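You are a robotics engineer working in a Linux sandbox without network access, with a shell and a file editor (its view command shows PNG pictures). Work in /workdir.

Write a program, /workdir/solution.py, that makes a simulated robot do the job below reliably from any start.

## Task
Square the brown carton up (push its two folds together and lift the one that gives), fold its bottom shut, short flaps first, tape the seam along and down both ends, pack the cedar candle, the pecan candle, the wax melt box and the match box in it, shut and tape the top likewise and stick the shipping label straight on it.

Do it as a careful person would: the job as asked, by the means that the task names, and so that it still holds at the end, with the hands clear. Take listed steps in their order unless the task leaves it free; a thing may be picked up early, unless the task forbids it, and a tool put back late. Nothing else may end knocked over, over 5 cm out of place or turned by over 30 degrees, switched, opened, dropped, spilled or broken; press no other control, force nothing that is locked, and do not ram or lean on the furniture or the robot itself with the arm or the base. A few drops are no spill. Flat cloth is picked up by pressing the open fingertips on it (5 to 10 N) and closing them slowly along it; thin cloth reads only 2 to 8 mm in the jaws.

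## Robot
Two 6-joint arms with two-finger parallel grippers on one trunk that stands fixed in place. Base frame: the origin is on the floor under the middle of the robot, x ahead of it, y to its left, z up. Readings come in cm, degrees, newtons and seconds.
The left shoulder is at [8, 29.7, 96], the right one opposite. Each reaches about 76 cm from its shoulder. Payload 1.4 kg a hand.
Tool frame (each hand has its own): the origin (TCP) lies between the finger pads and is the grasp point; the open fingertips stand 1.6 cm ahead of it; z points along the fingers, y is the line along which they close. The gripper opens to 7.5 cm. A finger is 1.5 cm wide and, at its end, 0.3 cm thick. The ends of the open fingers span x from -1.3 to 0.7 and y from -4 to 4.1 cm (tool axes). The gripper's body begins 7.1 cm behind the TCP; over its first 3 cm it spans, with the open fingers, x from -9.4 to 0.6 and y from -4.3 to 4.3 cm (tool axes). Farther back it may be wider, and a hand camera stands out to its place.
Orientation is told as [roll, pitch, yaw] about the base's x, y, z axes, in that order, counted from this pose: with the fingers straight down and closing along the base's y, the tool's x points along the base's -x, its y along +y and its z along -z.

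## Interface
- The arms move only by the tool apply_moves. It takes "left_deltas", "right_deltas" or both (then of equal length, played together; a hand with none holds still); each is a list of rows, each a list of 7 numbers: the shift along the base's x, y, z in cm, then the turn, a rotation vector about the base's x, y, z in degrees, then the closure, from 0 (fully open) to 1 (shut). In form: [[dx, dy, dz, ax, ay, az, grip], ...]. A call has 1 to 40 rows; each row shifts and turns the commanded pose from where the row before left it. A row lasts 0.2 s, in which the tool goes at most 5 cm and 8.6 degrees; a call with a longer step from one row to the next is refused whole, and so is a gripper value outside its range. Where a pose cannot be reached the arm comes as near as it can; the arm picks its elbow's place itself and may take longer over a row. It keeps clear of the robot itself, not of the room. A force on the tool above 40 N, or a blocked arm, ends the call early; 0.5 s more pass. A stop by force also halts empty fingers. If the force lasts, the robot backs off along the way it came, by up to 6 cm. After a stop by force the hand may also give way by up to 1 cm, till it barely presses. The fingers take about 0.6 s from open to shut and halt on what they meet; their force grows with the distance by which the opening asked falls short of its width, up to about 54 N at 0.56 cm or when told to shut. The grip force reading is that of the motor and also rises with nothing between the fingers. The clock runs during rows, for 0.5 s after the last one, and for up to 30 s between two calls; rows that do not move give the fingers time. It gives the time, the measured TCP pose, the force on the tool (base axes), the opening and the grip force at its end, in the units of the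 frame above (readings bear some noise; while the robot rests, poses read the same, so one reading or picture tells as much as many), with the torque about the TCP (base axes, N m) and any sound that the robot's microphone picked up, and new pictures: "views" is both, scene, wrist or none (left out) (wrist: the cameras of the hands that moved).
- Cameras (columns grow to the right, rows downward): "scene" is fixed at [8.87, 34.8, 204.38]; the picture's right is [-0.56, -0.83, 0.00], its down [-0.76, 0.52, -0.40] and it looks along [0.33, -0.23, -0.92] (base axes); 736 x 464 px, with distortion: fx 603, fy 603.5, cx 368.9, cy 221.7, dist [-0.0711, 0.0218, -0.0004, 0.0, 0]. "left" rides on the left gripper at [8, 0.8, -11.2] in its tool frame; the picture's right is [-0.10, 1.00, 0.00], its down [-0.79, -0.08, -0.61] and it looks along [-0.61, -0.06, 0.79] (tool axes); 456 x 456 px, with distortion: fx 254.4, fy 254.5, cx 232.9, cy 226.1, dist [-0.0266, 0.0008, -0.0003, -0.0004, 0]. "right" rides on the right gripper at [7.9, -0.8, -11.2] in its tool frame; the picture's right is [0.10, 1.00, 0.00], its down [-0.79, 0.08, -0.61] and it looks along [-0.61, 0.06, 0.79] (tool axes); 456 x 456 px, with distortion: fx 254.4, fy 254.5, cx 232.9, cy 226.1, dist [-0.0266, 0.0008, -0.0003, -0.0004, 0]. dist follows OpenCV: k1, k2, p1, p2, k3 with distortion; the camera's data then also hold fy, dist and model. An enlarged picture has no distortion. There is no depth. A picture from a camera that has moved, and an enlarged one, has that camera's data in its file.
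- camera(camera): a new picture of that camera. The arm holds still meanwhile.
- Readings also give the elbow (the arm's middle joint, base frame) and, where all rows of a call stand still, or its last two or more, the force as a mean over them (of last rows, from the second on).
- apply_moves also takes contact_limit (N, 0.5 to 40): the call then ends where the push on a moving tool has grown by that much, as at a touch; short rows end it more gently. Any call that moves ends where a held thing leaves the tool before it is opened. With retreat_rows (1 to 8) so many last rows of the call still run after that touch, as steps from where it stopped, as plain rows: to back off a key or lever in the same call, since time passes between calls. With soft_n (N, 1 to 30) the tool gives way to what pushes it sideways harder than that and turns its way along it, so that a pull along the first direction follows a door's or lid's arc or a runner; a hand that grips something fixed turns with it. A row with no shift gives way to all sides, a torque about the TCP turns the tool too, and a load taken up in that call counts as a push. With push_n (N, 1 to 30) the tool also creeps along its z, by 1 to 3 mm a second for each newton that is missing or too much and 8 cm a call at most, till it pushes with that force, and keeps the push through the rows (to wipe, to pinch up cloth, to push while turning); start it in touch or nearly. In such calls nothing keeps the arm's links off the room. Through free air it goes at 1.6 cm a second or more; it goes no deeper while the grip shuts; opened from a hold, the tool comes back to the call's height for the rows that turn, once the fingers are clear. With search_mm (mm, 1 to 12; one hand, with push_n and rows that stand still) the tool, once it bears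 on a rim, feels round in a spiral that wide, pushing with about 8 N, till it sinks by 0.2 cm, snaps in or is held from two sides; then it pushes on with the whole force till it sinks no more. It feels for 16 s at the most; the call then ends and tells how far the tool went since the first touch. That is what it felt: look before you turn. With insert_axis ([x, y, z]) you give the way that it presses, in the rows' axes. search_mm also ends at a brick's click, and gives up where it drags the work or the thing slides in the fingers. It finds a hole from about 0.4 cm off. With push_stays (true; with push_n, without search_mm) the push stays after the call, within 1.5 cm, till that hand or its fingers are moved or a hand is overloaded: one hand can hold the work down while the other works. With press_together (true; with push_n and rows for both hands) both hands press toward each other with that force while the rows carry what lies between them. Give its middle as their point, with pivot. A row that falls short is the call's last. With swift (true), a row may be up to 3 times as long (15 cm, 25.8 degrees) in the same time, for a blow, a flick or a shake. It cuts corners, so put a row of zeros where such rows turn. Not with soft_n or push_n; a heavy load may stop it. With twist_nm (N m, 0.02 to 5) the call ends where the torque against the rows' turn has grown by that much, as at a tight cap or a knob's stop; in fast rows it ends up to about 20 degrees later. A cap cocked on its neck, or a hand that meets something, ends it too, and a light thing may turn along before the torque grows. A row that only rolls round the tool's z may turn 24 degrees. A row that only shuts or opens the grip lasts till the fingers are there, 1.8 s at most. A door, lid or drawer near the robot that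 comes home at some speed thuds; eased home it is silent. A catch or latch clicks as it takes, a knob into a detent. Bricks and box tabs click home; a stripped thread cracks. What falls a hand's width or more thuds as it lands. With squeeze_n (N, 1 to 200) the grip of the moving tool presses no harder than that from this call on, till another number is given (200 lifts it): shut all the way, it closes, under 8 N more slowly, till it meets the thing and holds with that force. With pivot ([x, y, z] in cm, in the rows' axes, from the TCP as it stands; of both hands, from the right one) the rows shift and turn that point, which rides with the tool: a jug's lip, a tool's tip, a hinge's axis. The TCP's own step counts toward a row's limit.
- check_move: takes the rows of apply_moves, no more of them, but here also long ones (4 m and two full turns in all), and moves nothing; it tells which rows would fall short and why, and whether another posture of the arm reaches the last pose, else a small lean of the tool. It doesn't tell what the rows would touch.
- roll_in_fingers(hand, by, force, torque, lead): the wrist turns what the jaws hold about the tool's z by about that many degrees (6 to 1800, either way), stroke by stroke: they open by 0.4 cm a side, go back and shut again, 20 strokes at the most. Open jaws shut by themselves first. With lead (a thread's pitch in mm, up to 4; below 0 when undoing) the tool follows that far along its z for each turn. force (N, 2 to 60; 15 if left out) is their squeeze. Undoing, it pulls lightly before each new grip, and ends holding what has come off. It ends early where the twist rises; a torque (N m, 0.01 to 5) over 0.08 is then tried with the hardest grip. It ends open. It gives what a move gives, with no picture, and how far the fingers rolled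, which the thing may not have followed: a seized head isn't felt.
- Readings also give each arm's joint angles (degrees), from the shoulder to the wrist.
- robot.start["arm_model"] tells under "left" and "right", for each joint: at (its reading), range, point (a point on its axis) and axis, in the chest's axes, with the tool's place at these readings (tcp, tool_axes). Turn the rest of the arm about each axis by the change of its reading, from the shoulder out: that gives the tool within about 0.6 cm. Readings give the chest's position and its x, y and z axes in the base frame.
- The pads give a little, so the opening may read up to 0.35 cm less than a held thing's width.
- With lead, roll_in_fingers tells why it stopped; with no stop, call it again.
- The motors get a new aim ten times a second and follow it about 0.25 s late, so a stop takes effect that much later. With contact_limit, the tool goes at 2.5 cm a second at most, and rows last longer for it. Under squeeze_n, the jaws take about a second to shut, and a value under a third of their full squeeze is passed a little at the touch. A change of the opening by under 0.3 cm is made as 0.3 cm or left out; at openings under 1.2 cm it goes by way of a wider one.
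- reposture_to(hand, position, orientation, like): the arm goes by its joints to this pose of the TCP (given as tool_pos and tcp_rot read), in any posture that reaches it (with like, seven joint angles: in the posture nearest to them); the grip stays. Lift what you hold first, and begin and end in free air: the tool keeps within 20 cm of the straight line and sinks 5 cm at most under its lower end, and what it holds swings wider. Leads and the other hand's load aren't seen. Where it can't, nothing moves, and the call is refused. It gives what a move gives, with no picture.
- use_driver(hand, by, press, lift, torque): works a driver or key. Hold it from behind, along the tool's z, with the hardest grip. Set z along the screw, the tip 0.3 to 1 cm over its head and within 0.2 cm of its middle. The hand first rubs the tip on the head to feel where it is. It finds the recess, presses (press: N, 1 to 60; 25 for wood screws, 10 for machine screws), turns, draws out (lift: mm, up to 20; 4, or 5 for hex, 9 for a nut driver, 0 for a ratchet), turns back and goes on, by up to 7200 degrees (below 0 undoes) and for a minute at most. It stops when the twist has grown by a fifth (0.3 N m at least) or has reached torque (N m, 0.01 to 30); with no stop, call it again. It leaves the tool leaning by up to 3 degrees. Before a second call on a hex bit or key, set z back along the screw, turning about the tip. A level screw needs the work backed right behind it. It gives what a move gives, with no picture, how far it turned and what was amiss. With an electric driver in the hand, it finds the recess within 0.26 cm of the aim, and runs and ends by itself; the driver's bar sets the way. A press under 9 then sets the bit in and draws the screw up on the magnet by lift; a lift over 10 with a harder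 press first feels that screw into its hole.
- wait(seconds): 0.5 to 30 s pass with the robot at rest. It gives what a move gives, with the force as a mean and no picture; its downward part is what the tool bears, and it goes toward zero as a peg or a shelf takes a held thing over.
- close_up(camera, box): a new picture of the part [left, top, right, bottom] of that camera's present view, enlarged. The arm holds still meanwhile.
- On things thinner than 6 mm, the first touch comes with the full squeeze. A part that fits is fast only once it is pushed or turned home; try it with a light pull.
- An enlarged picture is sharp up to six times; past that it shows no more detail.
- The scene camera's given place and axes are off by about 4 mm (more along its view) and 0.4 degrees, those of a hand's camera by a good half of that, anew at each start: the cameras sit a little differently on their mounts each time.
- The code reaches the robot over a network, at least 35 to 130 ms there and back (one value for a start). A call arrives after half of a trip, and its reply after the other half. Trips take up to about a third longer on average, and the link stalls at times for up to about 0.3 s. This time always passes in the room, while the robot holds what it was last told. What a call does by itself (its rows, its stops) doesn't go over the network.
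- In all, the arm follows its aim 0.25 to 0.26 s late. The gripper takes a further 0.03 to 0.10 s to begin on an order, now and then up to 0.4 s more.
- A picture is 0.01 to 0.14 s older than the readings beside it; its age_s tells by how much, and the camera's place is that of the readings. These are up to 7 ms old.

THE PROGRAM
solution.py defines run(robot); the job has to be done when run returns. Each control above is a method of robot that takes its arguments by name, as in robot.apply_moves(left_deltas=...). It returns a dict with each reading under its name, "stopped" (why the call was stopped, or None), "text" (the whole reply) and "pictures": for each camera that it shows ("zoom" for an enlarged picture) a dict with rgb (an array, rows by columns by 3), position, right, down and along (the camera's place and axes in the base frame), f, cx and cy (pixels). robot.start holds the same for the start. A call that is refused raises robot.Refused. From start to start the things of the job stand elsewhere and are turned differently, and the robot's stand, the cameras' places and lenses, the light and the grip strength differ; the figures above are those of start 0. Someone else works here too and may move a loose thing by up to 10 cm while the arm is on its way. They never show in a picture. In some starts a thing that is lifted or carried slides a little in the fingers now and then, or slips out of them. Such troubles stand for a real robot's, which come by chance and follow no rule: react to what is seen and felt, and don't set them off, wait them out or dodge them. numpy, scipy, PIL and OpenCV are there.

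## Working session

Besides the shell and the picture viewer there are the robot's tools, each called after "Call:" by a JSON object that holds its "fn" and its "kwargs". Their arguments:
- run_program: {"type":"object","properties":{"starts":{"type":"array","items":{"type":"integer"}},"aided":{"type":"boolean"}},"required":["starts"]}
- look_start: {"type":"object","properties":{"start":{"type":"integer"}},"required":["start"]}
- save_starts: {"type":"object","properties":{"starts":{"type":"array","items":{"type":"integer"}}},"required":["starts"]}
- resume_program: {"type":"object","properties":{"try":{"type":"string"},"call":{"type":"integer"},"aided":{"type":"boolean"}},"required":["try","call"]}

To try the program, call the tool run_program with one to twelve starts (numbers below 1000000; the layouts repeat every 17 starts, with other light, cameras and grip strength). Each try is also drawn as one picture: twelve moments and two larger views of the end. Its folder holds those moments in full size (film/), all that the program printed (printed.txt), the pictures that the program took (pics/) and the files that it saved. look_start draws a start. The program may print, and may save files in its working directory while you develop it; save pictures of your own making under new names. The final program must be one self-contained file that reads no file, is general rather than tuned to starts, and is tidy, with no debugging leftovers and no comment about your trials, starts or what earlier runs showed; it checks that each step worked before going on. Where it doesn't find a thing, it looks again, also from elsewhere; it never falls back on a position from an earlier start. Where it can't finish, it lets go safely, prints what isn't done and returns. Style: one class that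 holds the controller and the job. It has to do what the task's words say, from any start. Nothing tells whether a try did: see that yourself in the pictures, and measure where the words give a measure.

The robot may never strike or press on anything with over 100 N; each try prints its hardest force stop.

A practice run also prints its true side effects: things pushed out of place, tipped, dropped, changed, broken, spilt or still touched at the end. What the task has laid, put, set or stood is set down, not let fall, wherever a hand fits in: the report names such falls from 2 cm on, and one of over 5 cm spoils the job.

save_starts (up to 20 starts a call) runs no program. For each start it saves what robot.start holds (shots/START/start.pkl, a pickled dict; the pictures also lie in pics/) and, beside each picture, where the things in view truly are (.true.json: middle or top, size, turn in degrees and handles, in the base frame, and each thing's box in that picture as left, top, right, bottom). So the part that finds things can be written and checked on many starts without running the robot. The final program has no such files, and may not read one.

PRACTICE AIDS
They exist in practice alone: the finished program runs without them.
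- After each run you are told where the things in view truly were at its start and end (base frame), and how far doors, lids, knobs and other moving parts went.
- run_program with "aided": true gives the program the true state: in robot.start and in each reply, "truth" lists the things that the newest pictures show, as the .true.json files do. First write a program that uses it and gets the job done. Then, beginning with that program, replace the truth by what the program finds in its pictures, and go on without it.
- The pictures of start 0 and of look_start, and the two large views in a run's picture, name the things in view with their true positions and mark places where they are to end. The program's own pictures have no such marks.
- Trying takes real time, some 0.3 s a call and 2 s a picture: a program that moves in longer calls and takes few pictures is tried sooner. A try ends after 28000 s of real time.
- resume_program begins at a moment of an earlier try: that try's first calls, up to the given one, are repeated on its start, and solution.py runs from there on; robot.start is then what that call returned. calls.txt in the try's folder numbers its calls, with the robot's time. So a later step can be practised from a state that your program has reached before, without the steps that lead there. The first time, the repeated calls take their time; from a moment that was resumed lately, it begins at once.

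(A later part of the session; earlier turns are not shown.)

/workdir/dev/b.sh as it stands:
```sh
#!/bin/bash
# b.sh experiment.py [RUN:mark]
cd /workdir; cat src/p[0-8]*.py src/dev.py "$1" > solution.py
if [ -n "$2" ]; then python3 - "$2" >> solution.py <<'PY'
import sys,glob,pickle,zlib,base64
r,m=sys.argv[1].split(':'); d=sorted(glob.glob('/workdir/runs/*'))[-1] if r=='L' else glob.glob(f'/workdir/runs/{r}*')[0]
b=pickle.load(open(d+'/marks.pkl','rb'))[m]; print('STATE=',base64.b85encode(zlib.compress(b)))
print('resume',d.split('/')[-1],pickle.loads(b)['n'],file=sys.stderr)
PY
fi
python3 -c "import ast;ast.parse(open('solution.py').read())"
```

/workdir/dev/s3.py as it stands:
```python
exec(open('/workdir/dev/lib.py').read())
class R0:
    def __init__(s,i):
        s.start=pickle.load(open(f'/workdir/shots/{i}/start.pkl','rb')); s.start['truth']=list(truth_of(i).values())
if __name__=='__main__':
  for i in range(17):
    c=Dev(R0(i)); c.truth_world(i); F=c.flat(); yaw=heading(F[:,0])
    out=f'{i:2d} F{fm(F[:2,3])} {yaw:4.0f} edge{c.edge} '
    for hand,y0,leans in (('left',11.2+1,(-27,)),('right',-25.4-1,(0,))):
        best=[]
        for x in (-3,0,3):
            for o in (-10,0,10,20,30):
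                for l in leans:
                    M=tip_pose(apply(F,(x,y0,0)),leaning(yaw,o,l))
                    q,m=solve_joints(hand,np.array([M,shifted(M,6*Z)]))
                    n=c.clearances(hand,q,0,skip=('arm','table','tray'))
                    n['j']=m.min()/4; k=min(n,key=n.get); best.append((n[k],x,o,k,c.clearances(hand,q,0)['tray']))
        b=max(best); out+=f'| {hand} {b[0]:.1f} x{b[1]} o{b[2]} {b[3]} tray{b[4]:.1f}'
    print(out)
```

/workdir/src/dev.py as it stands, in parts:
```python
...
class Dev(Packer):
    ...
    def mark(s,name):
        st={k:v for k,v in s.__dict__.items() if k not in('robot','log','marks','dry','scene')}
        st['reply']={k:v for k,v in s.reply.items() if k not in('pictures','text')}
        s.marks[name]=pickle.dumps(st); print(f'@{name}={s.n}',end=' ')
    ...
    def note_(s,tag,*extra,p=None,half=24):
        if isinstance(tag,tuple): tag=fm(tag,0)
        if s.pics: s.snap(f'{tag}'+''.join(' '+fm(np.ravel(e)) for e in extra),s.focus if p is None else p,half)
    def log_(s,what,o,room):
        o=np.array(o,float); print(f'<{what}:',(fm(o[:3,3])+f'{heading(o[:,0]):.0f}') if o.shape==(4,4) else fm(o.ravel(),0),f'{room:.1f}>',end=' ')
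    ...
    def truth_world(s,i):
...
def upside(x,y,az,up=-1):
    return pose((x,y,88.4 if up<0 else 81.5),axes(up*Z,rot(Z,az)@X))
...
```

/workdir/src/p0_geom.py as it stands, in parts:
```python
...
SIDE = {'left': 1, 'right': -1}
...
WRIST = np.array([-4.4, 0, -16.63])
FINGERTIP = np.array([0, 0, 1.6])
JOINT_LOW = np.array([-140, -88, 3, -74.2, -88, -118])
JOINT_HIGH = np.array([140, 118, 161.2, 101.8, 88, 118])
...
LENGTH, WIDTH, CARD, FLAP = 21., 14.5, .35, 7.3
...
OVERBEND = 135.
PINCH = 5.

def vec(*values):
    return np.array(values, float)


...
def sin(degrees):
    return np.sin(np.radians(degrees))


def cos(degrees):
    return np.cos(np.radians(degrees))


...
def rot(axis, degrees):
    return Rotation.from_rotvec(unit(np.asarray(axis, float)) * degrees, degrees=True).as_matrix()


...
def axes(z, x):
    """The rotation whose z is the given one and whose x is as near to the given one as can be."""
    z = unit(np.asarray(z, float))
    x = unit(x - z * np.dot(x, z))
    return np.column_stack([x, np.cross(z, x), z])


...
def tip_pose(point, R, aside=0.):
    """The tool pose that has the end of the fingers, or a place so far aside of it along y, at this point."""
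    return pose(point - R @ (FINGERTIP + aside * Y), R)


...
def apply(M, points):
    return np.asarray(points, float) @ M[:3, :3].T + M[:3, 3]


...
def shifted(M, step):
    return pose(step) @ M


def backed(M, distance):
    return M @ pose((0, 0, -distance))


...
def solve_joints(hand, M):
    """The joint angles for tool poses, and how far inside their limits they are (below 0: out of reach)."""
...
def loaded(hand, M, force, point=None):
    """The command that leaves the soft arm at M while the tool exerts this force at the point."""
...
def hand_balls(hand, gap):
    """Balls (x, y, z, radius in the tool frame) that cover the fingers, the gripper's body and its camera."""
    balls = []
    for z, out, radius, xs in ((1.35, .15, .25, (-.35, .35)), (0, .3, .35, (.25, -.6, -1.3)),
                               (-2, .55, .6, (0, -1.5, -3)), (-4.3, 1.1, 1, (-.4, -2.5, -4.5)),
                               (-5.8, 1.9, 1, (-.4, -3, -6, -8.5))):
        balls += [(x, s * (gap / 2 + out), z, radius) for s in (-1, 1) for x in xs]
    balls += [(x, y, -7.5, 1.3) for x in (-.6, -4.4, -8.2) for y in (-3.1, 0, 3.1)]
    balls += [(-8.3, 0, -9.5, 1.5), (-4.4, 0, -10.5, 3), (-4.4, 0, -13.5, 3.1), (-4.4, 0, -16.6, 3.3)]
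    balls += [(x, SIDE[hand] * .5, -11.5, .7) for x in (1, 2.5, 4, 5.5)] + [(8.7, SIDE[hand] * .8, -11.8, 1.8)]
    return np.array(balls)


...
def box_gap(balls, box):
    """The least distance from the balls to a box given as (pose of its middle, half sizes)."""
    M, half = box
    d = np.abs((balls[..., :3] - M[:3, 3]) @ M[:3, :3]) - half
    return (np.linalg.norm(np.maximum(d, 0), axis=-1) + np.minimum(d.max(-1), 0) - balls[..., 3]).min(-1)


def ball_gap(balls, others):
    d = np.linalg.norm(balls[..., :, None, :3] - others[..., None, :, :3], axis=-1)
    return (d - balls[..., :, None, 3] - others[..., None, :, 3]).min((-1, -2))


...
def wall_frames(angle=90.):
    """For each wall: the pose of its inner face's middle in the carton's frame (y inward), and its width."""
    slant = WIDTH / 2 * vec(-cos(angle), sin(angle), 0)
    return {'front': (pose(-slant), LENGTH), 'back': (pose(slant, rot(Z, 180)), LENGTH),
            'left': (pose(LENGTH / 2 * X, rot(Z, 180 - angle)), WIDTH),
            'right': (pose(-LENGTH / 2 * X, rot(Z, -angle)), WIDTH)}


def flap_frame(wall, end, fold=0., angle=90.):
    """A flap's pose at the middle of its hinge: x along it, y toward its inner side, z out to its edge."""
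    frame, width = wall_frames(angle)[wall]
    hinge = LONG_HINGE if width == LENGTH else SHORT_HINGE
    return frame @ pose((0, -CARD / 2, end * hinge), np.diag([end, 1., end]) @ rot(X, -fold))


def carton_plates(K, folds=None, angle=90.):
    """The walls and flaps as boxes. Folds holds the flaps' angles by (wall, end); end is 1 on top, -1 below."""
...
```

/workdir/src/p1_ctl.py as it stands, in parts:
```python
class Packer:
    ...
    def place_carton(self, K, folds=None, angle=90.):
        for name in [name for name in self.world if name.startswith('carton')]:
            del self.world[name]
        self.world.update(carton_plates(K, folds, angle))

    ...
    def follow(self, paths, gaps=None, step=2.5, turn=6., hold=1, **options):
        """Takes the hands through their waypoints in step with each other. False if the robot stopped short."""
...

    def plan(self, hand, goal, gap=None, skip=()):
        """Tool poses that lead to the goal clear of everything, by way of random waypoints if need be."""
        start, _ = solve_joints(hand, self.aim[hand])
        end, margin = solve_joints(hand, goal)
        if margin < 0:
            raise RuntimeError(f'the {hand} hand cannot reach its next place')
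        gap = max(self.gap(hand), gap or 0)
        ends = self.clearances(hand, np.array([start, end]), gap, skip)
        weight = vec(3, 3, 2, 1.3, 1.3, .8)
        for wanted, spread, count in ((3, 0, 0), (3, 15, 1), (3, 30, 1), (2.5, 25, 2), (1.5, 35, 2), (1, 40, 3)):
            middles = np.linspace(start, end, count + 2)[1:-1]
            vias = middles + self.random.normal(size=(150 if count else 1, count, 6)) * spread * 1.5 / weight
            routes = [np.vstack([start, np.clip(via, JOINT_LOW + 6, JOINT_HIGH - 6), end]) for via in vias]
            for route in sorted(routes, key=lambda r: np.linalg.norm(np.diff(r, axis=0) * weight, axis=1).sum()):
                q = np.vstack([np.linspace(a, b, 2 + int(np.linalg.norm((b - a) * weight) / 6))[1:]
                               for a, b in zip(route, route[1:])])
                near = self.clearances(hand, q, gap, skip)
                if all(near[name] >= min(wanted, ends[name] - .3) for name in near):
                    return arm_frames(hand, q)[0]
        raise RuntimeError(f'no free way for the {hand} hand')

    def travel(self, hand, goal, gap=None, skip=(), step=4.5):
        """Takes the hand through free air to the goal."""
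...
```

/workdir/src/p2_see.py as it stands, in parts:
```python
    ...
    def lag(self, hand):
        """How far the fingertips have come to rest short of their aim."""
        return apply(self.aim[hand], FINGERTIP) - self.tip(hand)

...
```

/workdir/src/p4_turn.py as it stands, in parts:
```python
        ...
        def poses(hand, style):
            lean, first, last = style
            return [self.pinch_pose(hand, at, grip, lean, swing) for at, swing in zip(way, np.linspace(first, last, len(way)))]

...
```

View /workdir/dev/o.png

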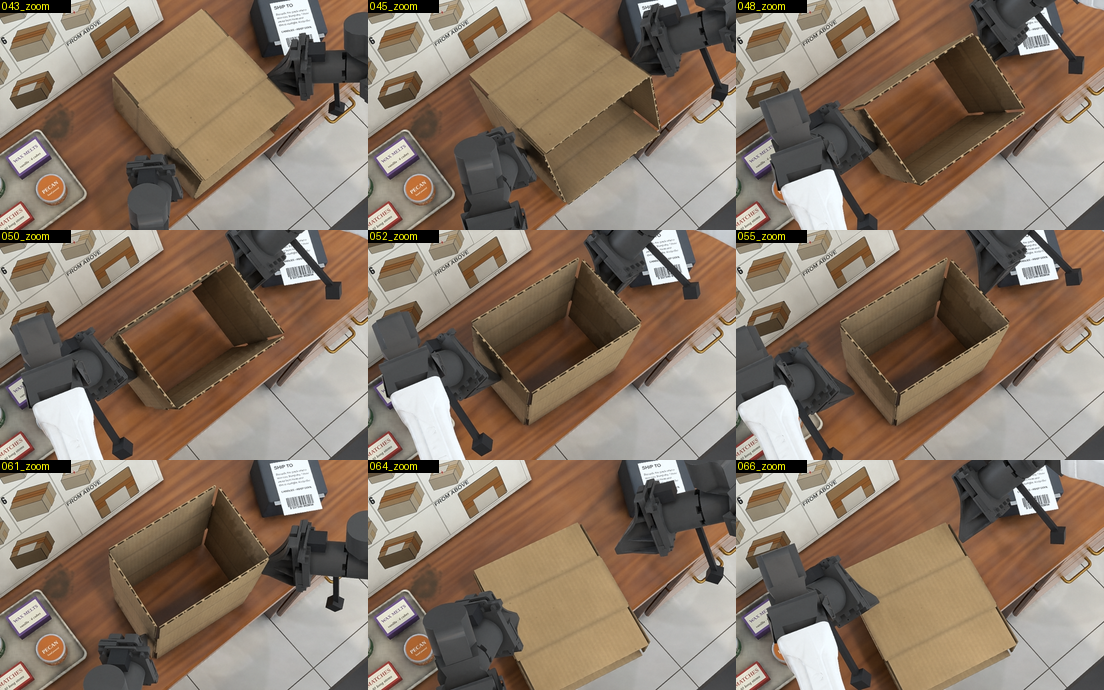

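```bash
cd /workdir && python3 - <<'E'
s=open('src/p1_ctl.py').read()
s=s.replace('''    def plan(self''','''    def rooms(self, hand, paths, gap, skip=(), touched=None):
        """For many paths of equal length: the least room along each, and the arm's balls at each of their poses.

        Touched lists a box for each pose, which only the fingertips may meet.
        """
        q, margin = solve_joints(hand, np.asarray(paths))
        balls = self.balls(hand, q, gap)
        room = np.minimum(margin.min(1), 70 - np.abs(np.diff(q, axis=1)).max((1, 2), initial=0)) / 4
        live = room > -2
        for name, box in self.world.items():
            if not name.startswith(tuple(skip)):
                room[live] = np.minimum(room[live], box_gap(balls[live], box).min(1, initial=9))
        for k, box in enumerate(touched or ()):
            room[live] = np.minimum(room[live], .8 + box_gap(balls[live, k, TIP_BALLS:], box))
        return room, balls

    def best_pair(self, scores, balls, what):
        """Which path each hand takes: the two that score highest without the arms meeting."""
        top = {hand: np.argsort(-scores[hand])[:25] for hand in SIDE}
        room, left, right = max((min(scores['left'][i], scores['right'][j],
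                                     ball_gap(balls['left'][i], balls['right'][j]).min())
                                 + .1 * (scores['left'][i] + scores['right'][j]), i, j)
                                for i in top['left'] for j in top['right'])
        self.log_(what, [left, right], room)
        if room < -1.5:
            raise RuntimeError(f'no room to {what}')
        return room, {'left': left, 'right': right}

    def plan(self''')
open('src/p1_ctl.py','w').write(s)
s=open('src/p0_geom.py').read()
s=s.replace('''    balls = []
    for z, out, radius, xs in''','''    balls = []
    for z, out, radius, xs in''').replace("FINGERTIP = np.array([0, 0, 1.6])","FINGERTIP = np.array([0, 0, 1.6])\nTIP_BALLS = 4")
open('src/p0_geom.py','w').write(s)
E
cat > src/p5_fold.py <<'E'

    # ---- folding the flaps

    def fold_pair(self, K, end, walls, folds, farthest):
        """Bends two opposite flaps in at once, one with each hand, so that their pushes cancel out."""
        self.place_carton(K, folds)
        up = end * K[:3, 2]
        walls = sorted(walls, key=lambda wall: -apply(K, wall_frames()[wall][0][:3, 3]) @ vec(-.3, 1, 0))
        angles = np.linspace(0, farthest, 7)
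        styles = list(itertools.product((35, 50, 65), (10, 20, 30, 45), (-45, -30, -15, 0, 15, 30, 45), (0, 90, 180, 270)))

        def finger(wall, along, style, angle, standoff=0.):
            first, last, sideways, roll = style
            flap = K @ flap_frame(wall, end, angle)
            outward = -(K @ wall_frames()[wall][0])[:3, 1]
            lean = np.interp(angle, [30, farthest], [first, last])
            z = -(outward * sin(lean) + up * cos(lean)) * cos(sideways) + flap[:3, 0] * sin(sideways)
            R = axes(z, outward) @ rot(Z, roll)
            hinge = np.cross(up, np.abs(K[:3, :2] @ (K[:3, :2].T @ outward)) * 0 + outward) * SIDE[hands[wall]]
            face = R @ (np.clip(9 * R.T @ flap[:3, 1], -1, 1) * (.6, .25, 0))
            point = apply(flap, (0, -CARD / 2 - standoff, FOLD_ARM)) + along * hinge - face
            return tip_pose(point, R)

        hands = dict(zip(walls, SIDE))
        choices = []
        for along in (-2, 0, 2):
            scores, balls = {}, {}
            for wall, hand in hands.items():
                paths = [[finger(wall, along, style, angle) for angle in angles] for style in styles]
                touched = [carton_plates(K, {(wall, end): angle})[f'carton {wall} {end}'] for angle in angles]
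                room, balls[hand] = self.rooms(hand, paths, 0, [f'carton {w} {end}' for w in walls], touched)
                scores[hand] = np.minimum(room, 1.5) - .004 * np.abs(np.array(styles)[:, 2])
            choices.append((*self.best_pair(scores, balls, 'fold the flaps'), along))
        _, chosen, along = max(choices, key=lambda choice: choice[0])
        style = {wall: styles[chosen[hand]] for wall, hand in hands.items()}
        self.log_('style', [along, *style[walls[0]], *style[walls[1]]], 0)
        for wall, hand in hands.items():
            self.travel(hand, finger(wall, along, style[wall], 0, 3), gap=0)
        self.follow({hand: [finger(wall, along, style[wall], 0, 1)] for wall, hand in hands.items()}, step=1)
        lags = {hand: self.lag(hand) for hand in SIDE}
        stiffness = FLAP_STIFFNESS * wall_frames()[walls[0]][1]

        def bend(pairs, hold=1):
            self.follow({hand: [loaded(hand, shifted(finger(wall, along, style[wall], angle), lags[hand] * .5),
                                       stiffness * strain * (K @ flap_frame(wall, end, angle))[:3, 1])
                                for angle, strain in pairs] for wall, hand in hands.items()}, step=.8, turn=3, hold=hold)
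            self.note_(pairs[-1])

        strained = lambda angles: [(angle, np.interp(angle, [0, 30, 135], [0, 25, 60])) for angle in angles]
        bend(strained((0, 15, 30, 45)))
        bend(strained((60, 75, 90)))
        bend(strained(np.linspace(90, farthest, 5)[1:]), hold=3)
        self.mark('bent')
        bend([(angle, np.interp(angle, [.6 * farthest, farthest], [0, 40])) for angle in np.linspace(farthest, .5 * farthest, 6)[1:]])
        self.follow({hand: [backed(self.aim[hand], 6)] for hand in SIDE})
        self.note_('off')
E
sed -i 's/^PINCH = 5./PINCH = 8.\nFOLD_ARM, FLAP_STIFFNESS = 5.2, .0055/' src/p0_geom.py
cat > dev/e16.py <<'E'
def experiment(c):
    K=c.K(); c.focus=(48,-5,94)
    c.fold_pair(K,-1,('left','right'),{},140); c.mark('short')
E
dev/b.sh dev/e16.py 032:B; time python3 dev/dry.py 5 -v | cut -c1-400 | grep -v '^#'
```

```text
<fold the flaps: [232 292] 1.0> <fold the flaps: [292 236] 1.0> <fold the flaps: [292 152] 1.0> <style: [0 65 30 0 0 65 10 0 0] 0.0> #49 [45 30] |l [47.4 1.4 96.8] F[1 -1 0] |r [46.2 -11.5 96.9] F[0 0 0] w=95 K[47.2 -5.0 88.4] x85/-0.00 z[0.00 0.00 -1.00]
@bent=53 #55 [70 0] |l [47.7 0.4 95.5] F[1 -1 0] |r [46.7 -10.4 95.5] F[0 0 0] w=95 K[47.2 -5.0 88.4] x85/-0.00 z[0.00 0.00 -1.00]
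@short=57 47:l:carton left -1=-0.6 r:carton right -1=-0.6 | 50:l:carton left -1=-1.2 r:carton right -1=-1.2 | 52:l:carton left -1=-2.8 r:carton right -1=-0.7 l:carton left=-0.8 r:carton right=0.4 | 54:l:carton left=-0.7 l:carton left -1=-2.4 r:carton right -1=-0.4 | 56:l:carton left -1=-0.4 r:carton right -1=-0.2 (14 calls)resume 032_start5 43

real	0m5.471s
user	0m5.181s
sys	0m0.157s
```

Call:
{"fn": "resume_program", "kwargs": {"try": "032_start5", "call": 43, "aided": true}}

```text
start 5: the program ran to its end; ended at 109 s after 14 calls; force stops 0; side effects: none; picture: runs/033_start5/film.png
truly, at the start (base frame, cm): brown carton middle [46.2, 3.0, 76.2], turned -92.0 degrees; cedar candle middle [62.0, 29.4, 78.3], turned -91.0 degrees; brown carton inside top [41.7, 3.2, 83.6], turned -92.0 degrees; pecan candle middle [54.0, 20.6, 78.3], turned -91.0 degrees; wax melt box middle [62.0, 20.4, 77.8], turned -91.0 degrees; match box middle [54.0, 29.7, 77.5], turned -91.0 degrees; shipping label middle [49.3, -35.9, 83.5], turned -118.0 degrees; brown carton back bottom flap middle [36.8, -11.1, 77.1], turned to 0.0 degrees (shut 90.0, open 0.0); brown carton back wall middle [45.6, -11.5, 77.1], turned to 178.0 degrees (shut 90.0, open 0.0); brown carton front bottom flap middle [37.5, 3.4, 76.2], turned to 0.0 degrees (shut 90.0, open 0.0); brown carton left bottom flap middle [38.0, 6.6, 76.8], turned to 0.0 degrees (shut 90.0, open 0.0); brown carton left wall middle [46.3, 6.3, 76.8], turned to 2.0 degrees (shut 90.0, open 0.0); brown carton back top flap middle [54.3, -11.8, 77.1], turned to 0.0 degrees (shut 90.0, open 0.0); brown carton front top flap middle [55.0, 2.6, 76.2], turned to 0.0 degrees (shut 90.0, open 0.0);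 brown carton left top flap middle [54.7, 5.9, 76.8], turned to 0.0 degrees (shut 90.0, open 0.0); teal t-shirt middle [49.1, 63.9, 79.1], its own corners (two of the hem, then the upper outer ends) [[45.9, 62.8, 76.9], [48.5, 62.2, 76.1], [54.9, 55.3, 76.1], [46.4, 73.9, 76.2]], the middle of its top edge [53.4, 65.6, 76.2], 21% lying open
truly, at the end (base frame, cm): brown carton middle [39.9, -4.6, 88.4], turned -96.0 degrees; cedar candle middle [62.0, 29.4, 78.3], turned -91.0 degrees; brown carton inside top [47.3, -5.4, 92.9], turned -96.0 degrees; pecan candle middle [54.0, 20.6, 78.3], turned -91.0 degrees; wax melt box middle [62.0, 20.4, 77.8], turned -91.0 degrees; match box middle [54.0, 29.7, 77.5], turned -91.0 degrees; shipping label middle [49.3, -35.9, 83.5], turned -118.0 degrees; brown carton left bottom flap middle [48.2, 1.9, 93.9], turned to 76.6 degrees (shut 90.0, open 0.0); brown carton right bottom flap middle [46.5, -12.2, 94.2], turned to 72.0 degrees (shut 90.0, open 0.0); brown carton left wall middle [48.4, 5.5, 88.4], turned to 92.2 degrees (shut 90.0, open 0.0); brown carton right wall middle [46.3, -15.7, 88.4], turned to 92.2 degrees (shut 90.0, open 0.0); brown carton front bottom flap middle [39.8, -4.6, 97.2], turned to -1.3 degrees (shut 90.0, open 0.0); brown carton back bottom flap middle [54.8, -5.6, 97.2], turned to -1.0 degrees (shut 90.0, open 0.0); brown carton back wall middle [54.7, -5.6, 88.4], turned to 87.8 degrees (shut 90.0, open 0.0); brown carton left top flap middle [48.4, 5.5, 80.0], turned to -0.0 degrees (shut 90.0, open 0.0); brown carton back top flap middle [54.7, -5.6, 79.6], turned to 1.0 degrees (shut 90.0, open 0.0)
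truly, parts that move: brown carton back bottom flap turns from 90 (shut) to 0 (open) degrees: 0 at the start, -1 to 0 on the way, -1 at the end; brown carton back wall turns from 90 (shut) to 0 (open) degrees: 178 at the start, 84.1 to 178 on the way, 87.8 at the end; brown carton front bottom flap turns from 90 (shut) to 0 (open) degrees: 0 at the start, -1.3 to 0.2 on the way, -1.3 at the end; brown carton left bottom flap turns from 90 (shut) to 0 (open) degrees: 0 at the start, 0 to 142.4 on the way, 76.6 at the end; brown carton left wall turns from 90 (shut) to 0 (open) degrees: 2 at the start, 2 to 95.9 on the way, 92.2 at the end; brown carton back top flap turns from 90 (shut) to 0 (open) degrees: 0 at the start, 0 to 1 on the way, 1 at the end; brown carton front top flap turns from 90 (shut) to 0 (open) degrees: 0 at the start, 0 to 0 on the way, 0 at the end; brown carton left top flap turns from 90 (shut) to 0 (open) degrees: 0 at the start, 0 to 0 on the way, -0 at the end
<fold the flaps: [232 292] 1.0> <fold the flaps: [292 236] 1.0> <fold the flaps: [292 152] 1.0> <style: [0 65 30 0 0 65 10 0 0] 0.0> #49 [45 30] |l [48.0 3.2 97.2] F[-1 6 0] |r [46.6 -12.7 97.1] F[0 -5 1] lb=29 rb=36 w=93 K[47.2 -5.1 88.4] x84/0.00 z[0.00 0.00 -1.00]
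#51 [90 45] |l [48.0 1.1 94.6] F[-2 4 4] |r [46.7 -10.9 94.1] F[-1 -1 4] lb=76 rb=78 w=93 K[47.3 -5.1 88.4] x84/-0.00 z[0.00 0.00 -1.00]
#53 [140 60] |l [47.8 2.3 89.8] F[-3 -1 1] |r [46.4 -12.3 89.7] F[-1 2 2] lb=142 rb=133 w=92 K[47.3 -5.2 88.4] x84/0.00 z[0.00 0.00 -1.00]
@bent=53 #55 [70 0] |l [47.6 0.2 95.1] F[-1 0 -1] |r [46.6 -10.3 95.1] F[1 1 0] lb=77 rb=72 w=92 K[47.3 -5.1 88.4] x84/0.00 z[0.00 0.00 -1.00]
#57 off |l [48.0 5.0 98.5] F[-1 0 -1] |r [46.2 -14.6 98.9] F[3 0 -1] lb=77 rb=72 w=92 K[47.3 -5.1 88.4] x84/0.00 z[0.00 0.00 -1.00]
@short=57
```

```bash
cd /workdir && cat > dev/e16.py <<'E'
def experiment(c):
    K=c.K(); c.focus=(48,-5,94)
    folds={('left',-1):77,('right',-1):72}
    c.place_carton(K,folds); c.fold_pair(K,-1,('front','back'),{('left',-1):90,('right',-1):90},96); c.mark('long')
E
sed -i 's/bend(strained((60, 75, 90)))/bend(strained((55, 65, 75)))/; s/np.linspace(90, farthest, 5)/np.linspace(75, farthest, 7)/; s/(10, 20, 30, 45), (-45, -30, -15, 0, 15, 30, 45)/(0, 15, 30, 45), (-55, -35, -15, 0, 15, 35, 55)/; s/(35, 50, 65), (0/(25, 45, 65), (0/' src/p5_fold.py
dev/b.sh dev/e16.py 033:short; python3 dev/dry.py 5 -v | cut -c1-400 | grep -v '^#'
```

```text
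<fold the flaps: [269 111] -9.1> clear (0 calls)resume 033_start5 57
Traceback (most recent call last):
  File "/workdir/dev/dry.py", line 43, in <module>
    with contextlib.redirect_stdout(sys.stdout if '-v' in sys.argv else io.StringIO()): ns['run'](d)
                                                                                        ~~~~~~~~~^^^
  File "<string>", line 833, in run
  File "<string>", line 857, in experiment
  File "<string>", line 718, in fold_pair
  File "<string>", line 464, in best_pair
RuntimeError: no room to fold the flaps
```

```bash
cd /workdir && cat >> src/p0_geom.py <<'E'


def on_flap(flap, along, R, standoff=0.):
    """The pose of a shut hand whose fingers lie against the outer face of a flap, near its edge."""
    outline = FINGER_OUTLINE @ R.T @ flap[:3, :3]
    depth = outline[outline[:, 2] < FLAP - FOLD_ARM, 1].max()
    return tip_pose(apply(flap, (along, -CARD / 2 - depth - standoff, FOLD_ARM)), R)
E
sed -i 's/^TIP_BALLS = 4/TIP_BALLS = 10\nFINGER_OUTLINE = np.array([(x, y * (.3 + .2 * up), -up) for up in np.arange(0, 4, .4) for y in (-1, 1)\n                           for x in (.6, -.7 - .7 * up)])/' src/p0_geom.py
cat > src/p5_fold.py <<'E'

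    # ---- folding the flaps

    def folding_pose(self, K, end, wall, style, angle, standoff=0.):
        """Style: the place along the flap, the hand's outward lean at first and at last, its lean along, its roll."""
        along, first, last, sideways, roll = style
        flap = K @ flap_frame(wall, end, angle)
        outward = -(K @ wall_frames()[wall][0])[:3, 1]
        lean = np.interp(angle, [30, 130], [first, last])
        R = axes(flap[:3, 0] * sin(sideways) - (outward * sin(lean) + Z * cos(lean)) * cos(sideways), outward)
        return on_flap(flap, along, R @ rot(Z, roll), standoff)

    def folding_styles(self, K, end, walls, farthest):
        """For each hand: the wall whose flap it folds, and the style in which it has most room."""
        walls = sorted(walls, key=lambda wall: apply(K, wall_frames()[wall][0][:3, 3]) @ vec(.3, -1, 0))
        angles = np.linspace(0, farthest, 6)
        leans = [(first, last) for first in (-25, 0, 25, 45, 65) for last in (-15, 0, 15, 30) if abs(first - last) < 51]
        choices = []
        for along in (-2, 0, 2):
            scores, balls, styles = {}, {}, {}
            for hand, wall in zip(SIDE, walls):
                styles[hand] = [(SIDE[hand] * along, *lean, sideways, roll) for lean in leans
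                                for sideways in (-50, -30, -15, 0, 15, 30, 50) for roll in (0, 90, 180, 270)]
                paths = [[self.folding_pose(K, end, wall, style, angle) for angle in angles] for style in styles[hand]]
                touched = [carton_plates(K, {(wall, end): angle})[f'carton {wall} {end}'] for angle in angles]
                room, balls[hand] = self.rooms(hand, paths, 0, [f'carton {w} {end}' for w in walls], touched)
                scores[hand] = np.minimum(room, 1.2) - np.abs(np.array(styles[hand]) - (0, 45, 20, 0, 0)) @ (.03, .004, .002, .004, 0)
            room, chosen = self.best_pair(scores, balls)
            choices.append((room, {hand: (wall, styles[hand][chosen[hand]]) for hand, wall in zip(SIDE, walls)}))
        return max(choices, key=lambda choice: choice[0])

    def fold_pair(self, K, end, walls, folds, farthest):
        """Bends two opposite flaps in at once, one with each hand, so that their pushes cancel out."""
        self.place_carton(K, folds)
        room, work = self.folding_styles(K, end, walls, farthest)
        self.log_('fold', [*work['left'][1], *work['right'][1]], room)
        if room < -1.5:
            raise RuntimeError('no room to fold the flaps')
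        finger = lambda hand, angle, standoff=0.: self.folding_pose(K, end, *work[hand], angle, standoff)
        for hand in SIDE:
            self.travel(hand, finger(hand, 0, 3), gap=0)
        self.follow({hand: [finger(hand, 0, 1)] for hand in SIDE}, step=1)
        lags = {hand: self.lag(hand) for hand in SIDE}
        stiffness = FLAP_STIFFNESS * wall_frames()[walls[0]][1]

        def bend(angles, strains, hold=1):
            self.follow({hand: [loaded(hand, shifted(finger(hand, angle), lags[hand] * .5),
                                       stiffness * strain * (K @ flap_frame(work[hand][0], end, angle))[:3, 1])
                                for angle, strain in zip(angles, strains)] for hand in SIDE}, step=.8, turn=3, hold=hold)
            self.note_(angles[-1])

        for angles in np.array_split(np.linspace(0, farthest, 12), 3):
            bend(angles, np.interp(angles, [0, 20, 90, 140], [0, 45, 55, 40]), hold=2)
        self.mark('bent')
        bend(np.linspace(farthest, .5 * farthest, 6)[1:], (30, 20, 10, 0, 0))
        self.follow({hand: [backed(self.aim[hand], 6)] for hand in SIDE})
        self.note_('off')
E
python3 - <<'E'
s=open('/workdir/src/p1_ctl.py').read()
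s=s.replace("def best_pair(self, scores, balls, what):","def best_pair(self, scores, balls):").replace("""        self.log_(what, [left, right], room)
        if room < -1.5:
            raise RuntimeError(f'no room to {what}')
        return room, {""","        return room, {")
open('/workdir/src/p1_ctl.py','w').write(s)
E
cat > dev/s4.py <<'E'
exec(open('/workdir/dev/s3.py').read().split("if __name__")[0])
i=int(sys.argv[1]); c=Dev(R0(i)); c.truth_world(i)
x,y=map(float,sys.argv[2].split(','))
for end in (-1,1):
  for az in map(int,sys.argv[3].split(',')):
    K=upside(x,y,az,end); f={(w,-1):90 for w in wall_frames()} if end>0 else {}
    c.place_carton(K,f); a=c.folding_styles(K,end,('left','right'),140)
    c.place_carton(K,{**f,('left',end):85,('right',end):85}); b=c.folding_styles(K,end,('front','back'),95)
    print(end,az,*[f"{r[0]:.1f} {r[1]['left'][1]} {r[1]['right'][1]} |" for r in (a,b)])
E
(python3 dev/s4.py 5 47,-5 85,70,55 > /tmp/a &  python3 dev/s4.py 8 42,-5 85,70,55 >/tmp/b; wait; cat /tmp/a /tmp/b)
```

```text
-1 85 1.0 (0, 45, 30, 0, 0) (0, 45, 15, 0, 0) | 0.7 (0, 45, 15, 15, 0) (0, -25, 15, 30, 180) |
-1 70 0.9 (-2, 45, 15, -15, 0) (2, 45, 30, 0, 0) | 0.7 (0, 45, 30, 0, 270) (0, -25, 15, 30, 180) |
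-1 55 -0.4 (2, 0, 0, -30, 270) (-2, 45, 15, -15, 0) | 1.2 (0, 45, 15, 0, 270) (0, 45, 15, 50, 90) |
1 85 1.0 (0, 45, 15, 0, 0) (0, 45, 30, 0, 0) | 0.9 (0, 45, 30, 30, 0) (0, -25, 0, 15, 180) |
1 70 0.9 (-2, 45, 15, -15, 0) (2, 45, 30, 0, 0) | 1.1 (0, 45, 15, 0, 270) (0, 0, 15, 30, 90) |
1 55 0.0 (0, 0, -15, -15, 180) (0, 25, 0, -15, 0) | 1.2 (0, 45, 15, 0, 270) (0, 45, 15, 50, 90) |
-1 85 1.0 (0, 45, 15, 0, 0) (0, 45, 30, 0, 0) | 1.0 (0, 45, 15, 30, 0) (0, -25, 15, 15, 180) |
-1 70 0.9 (-2, 45, 15, -15, 0) (2, 45, 30, 0, 0) | 1.1 (0, 45, 15, 0, 90) (0, 0, 15, 30, 90) |
-1 55 0.8 (-2, 0, 15, -15, 0) (2, 65, 30, 0, 0) | 1.2 (0, 45, 15, 0, 270) (0, 45, 15, 50, 90) |
1 85 1.0 (0, 45, 30, 0, 0) (0, 45, 15, 0, 0) | 1.1 (0, 45, 15, 0, 90) (0, 0, 15, 30, 90) |
1 70 1.0 (0, 45, 30, 0, 0) (0, 45, 15, 0, 0) | 1.2 (0, 45, 15, 0, 90) (0, 45, 15, 50, 90) |
1 55 0.9 (-2, 45, 15, -15, 0) (2, 45, 30, 0, 0) | 1.2 (0, 45, 15, 0, 270) (0, 45, 15, 50, 90) |
```

```bash
cd /workdir; ls; ls src dev; wc -l src/*.py; cat dev/b.sh; cat dev/e16.py
```

```text
dev
pics
runs
shots
solution.py
src
start0
dev:
b.sh
board.png
core.py
d.sh
dry.py
e1.py
e10.py
e11.py
e12.py
e13.py
e14.py
e15.py
e16.py
e2.py
e3.py
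e4.py
e5.py
e6.py
e7.py
e8.py
e9.py
fik.py
gun.png
lib.py
m0.png
m12.png
m6.png
mont.py
o.png
o1.png
s2.py
s3.py
s4.py
srch.py
t.py
tools.py

src:
dev.py
p0_geom.py
p1_ctl.py
p2_see.py
p3_open.py
p4_turn.py
p5_fold.py
  112 src/dev.py
  352 src/p0_geom.py
  153 src/p1_ctl.py
   22 src/p2_see.py
  118 src/p3_open.py
   46 src/p4_turn.py
   57 src/p5_fold.py
  860 total
#!/bin/bash
# b.sh experiment.py [RUN:mark]
cd /workdir; cat src/p[0-8]*.py src/dev.py "$1" > solution.py
if [ -n "$2" ]; then python3 - "$2" >> solution.py <<'PY'
import sys,glob,pickle,zlib,base64
r,m=sys.argv[1].split(':'); d=sorted(glob.glob('/workdir/runs/*'))[-1] if r=='L' else glob.glob(f'/workdir/runs/{r}*')[0]
b=pickle.load(open(d+'/marks.pkl','rb'))[m]; print('STATE=',base64.b85encode(zlib.compress(b)))
print('resume',d.split('/')[-1],pickle.loads(b)['n'],file=sys.stderr)
PY
fi
python3 -c "import ast;ast.parse(open('solution.py').read())"
def experiment(c):
    K=c.K(); c.focus=(48,-5,94)
    folds={('left',-1):77,('right',-1):72}
    c.place_carton(K,folds); c.fold_pair(K,-1,('front','back'),{('left',-1):90,('right',-1):90},96); c.mark('long')
```

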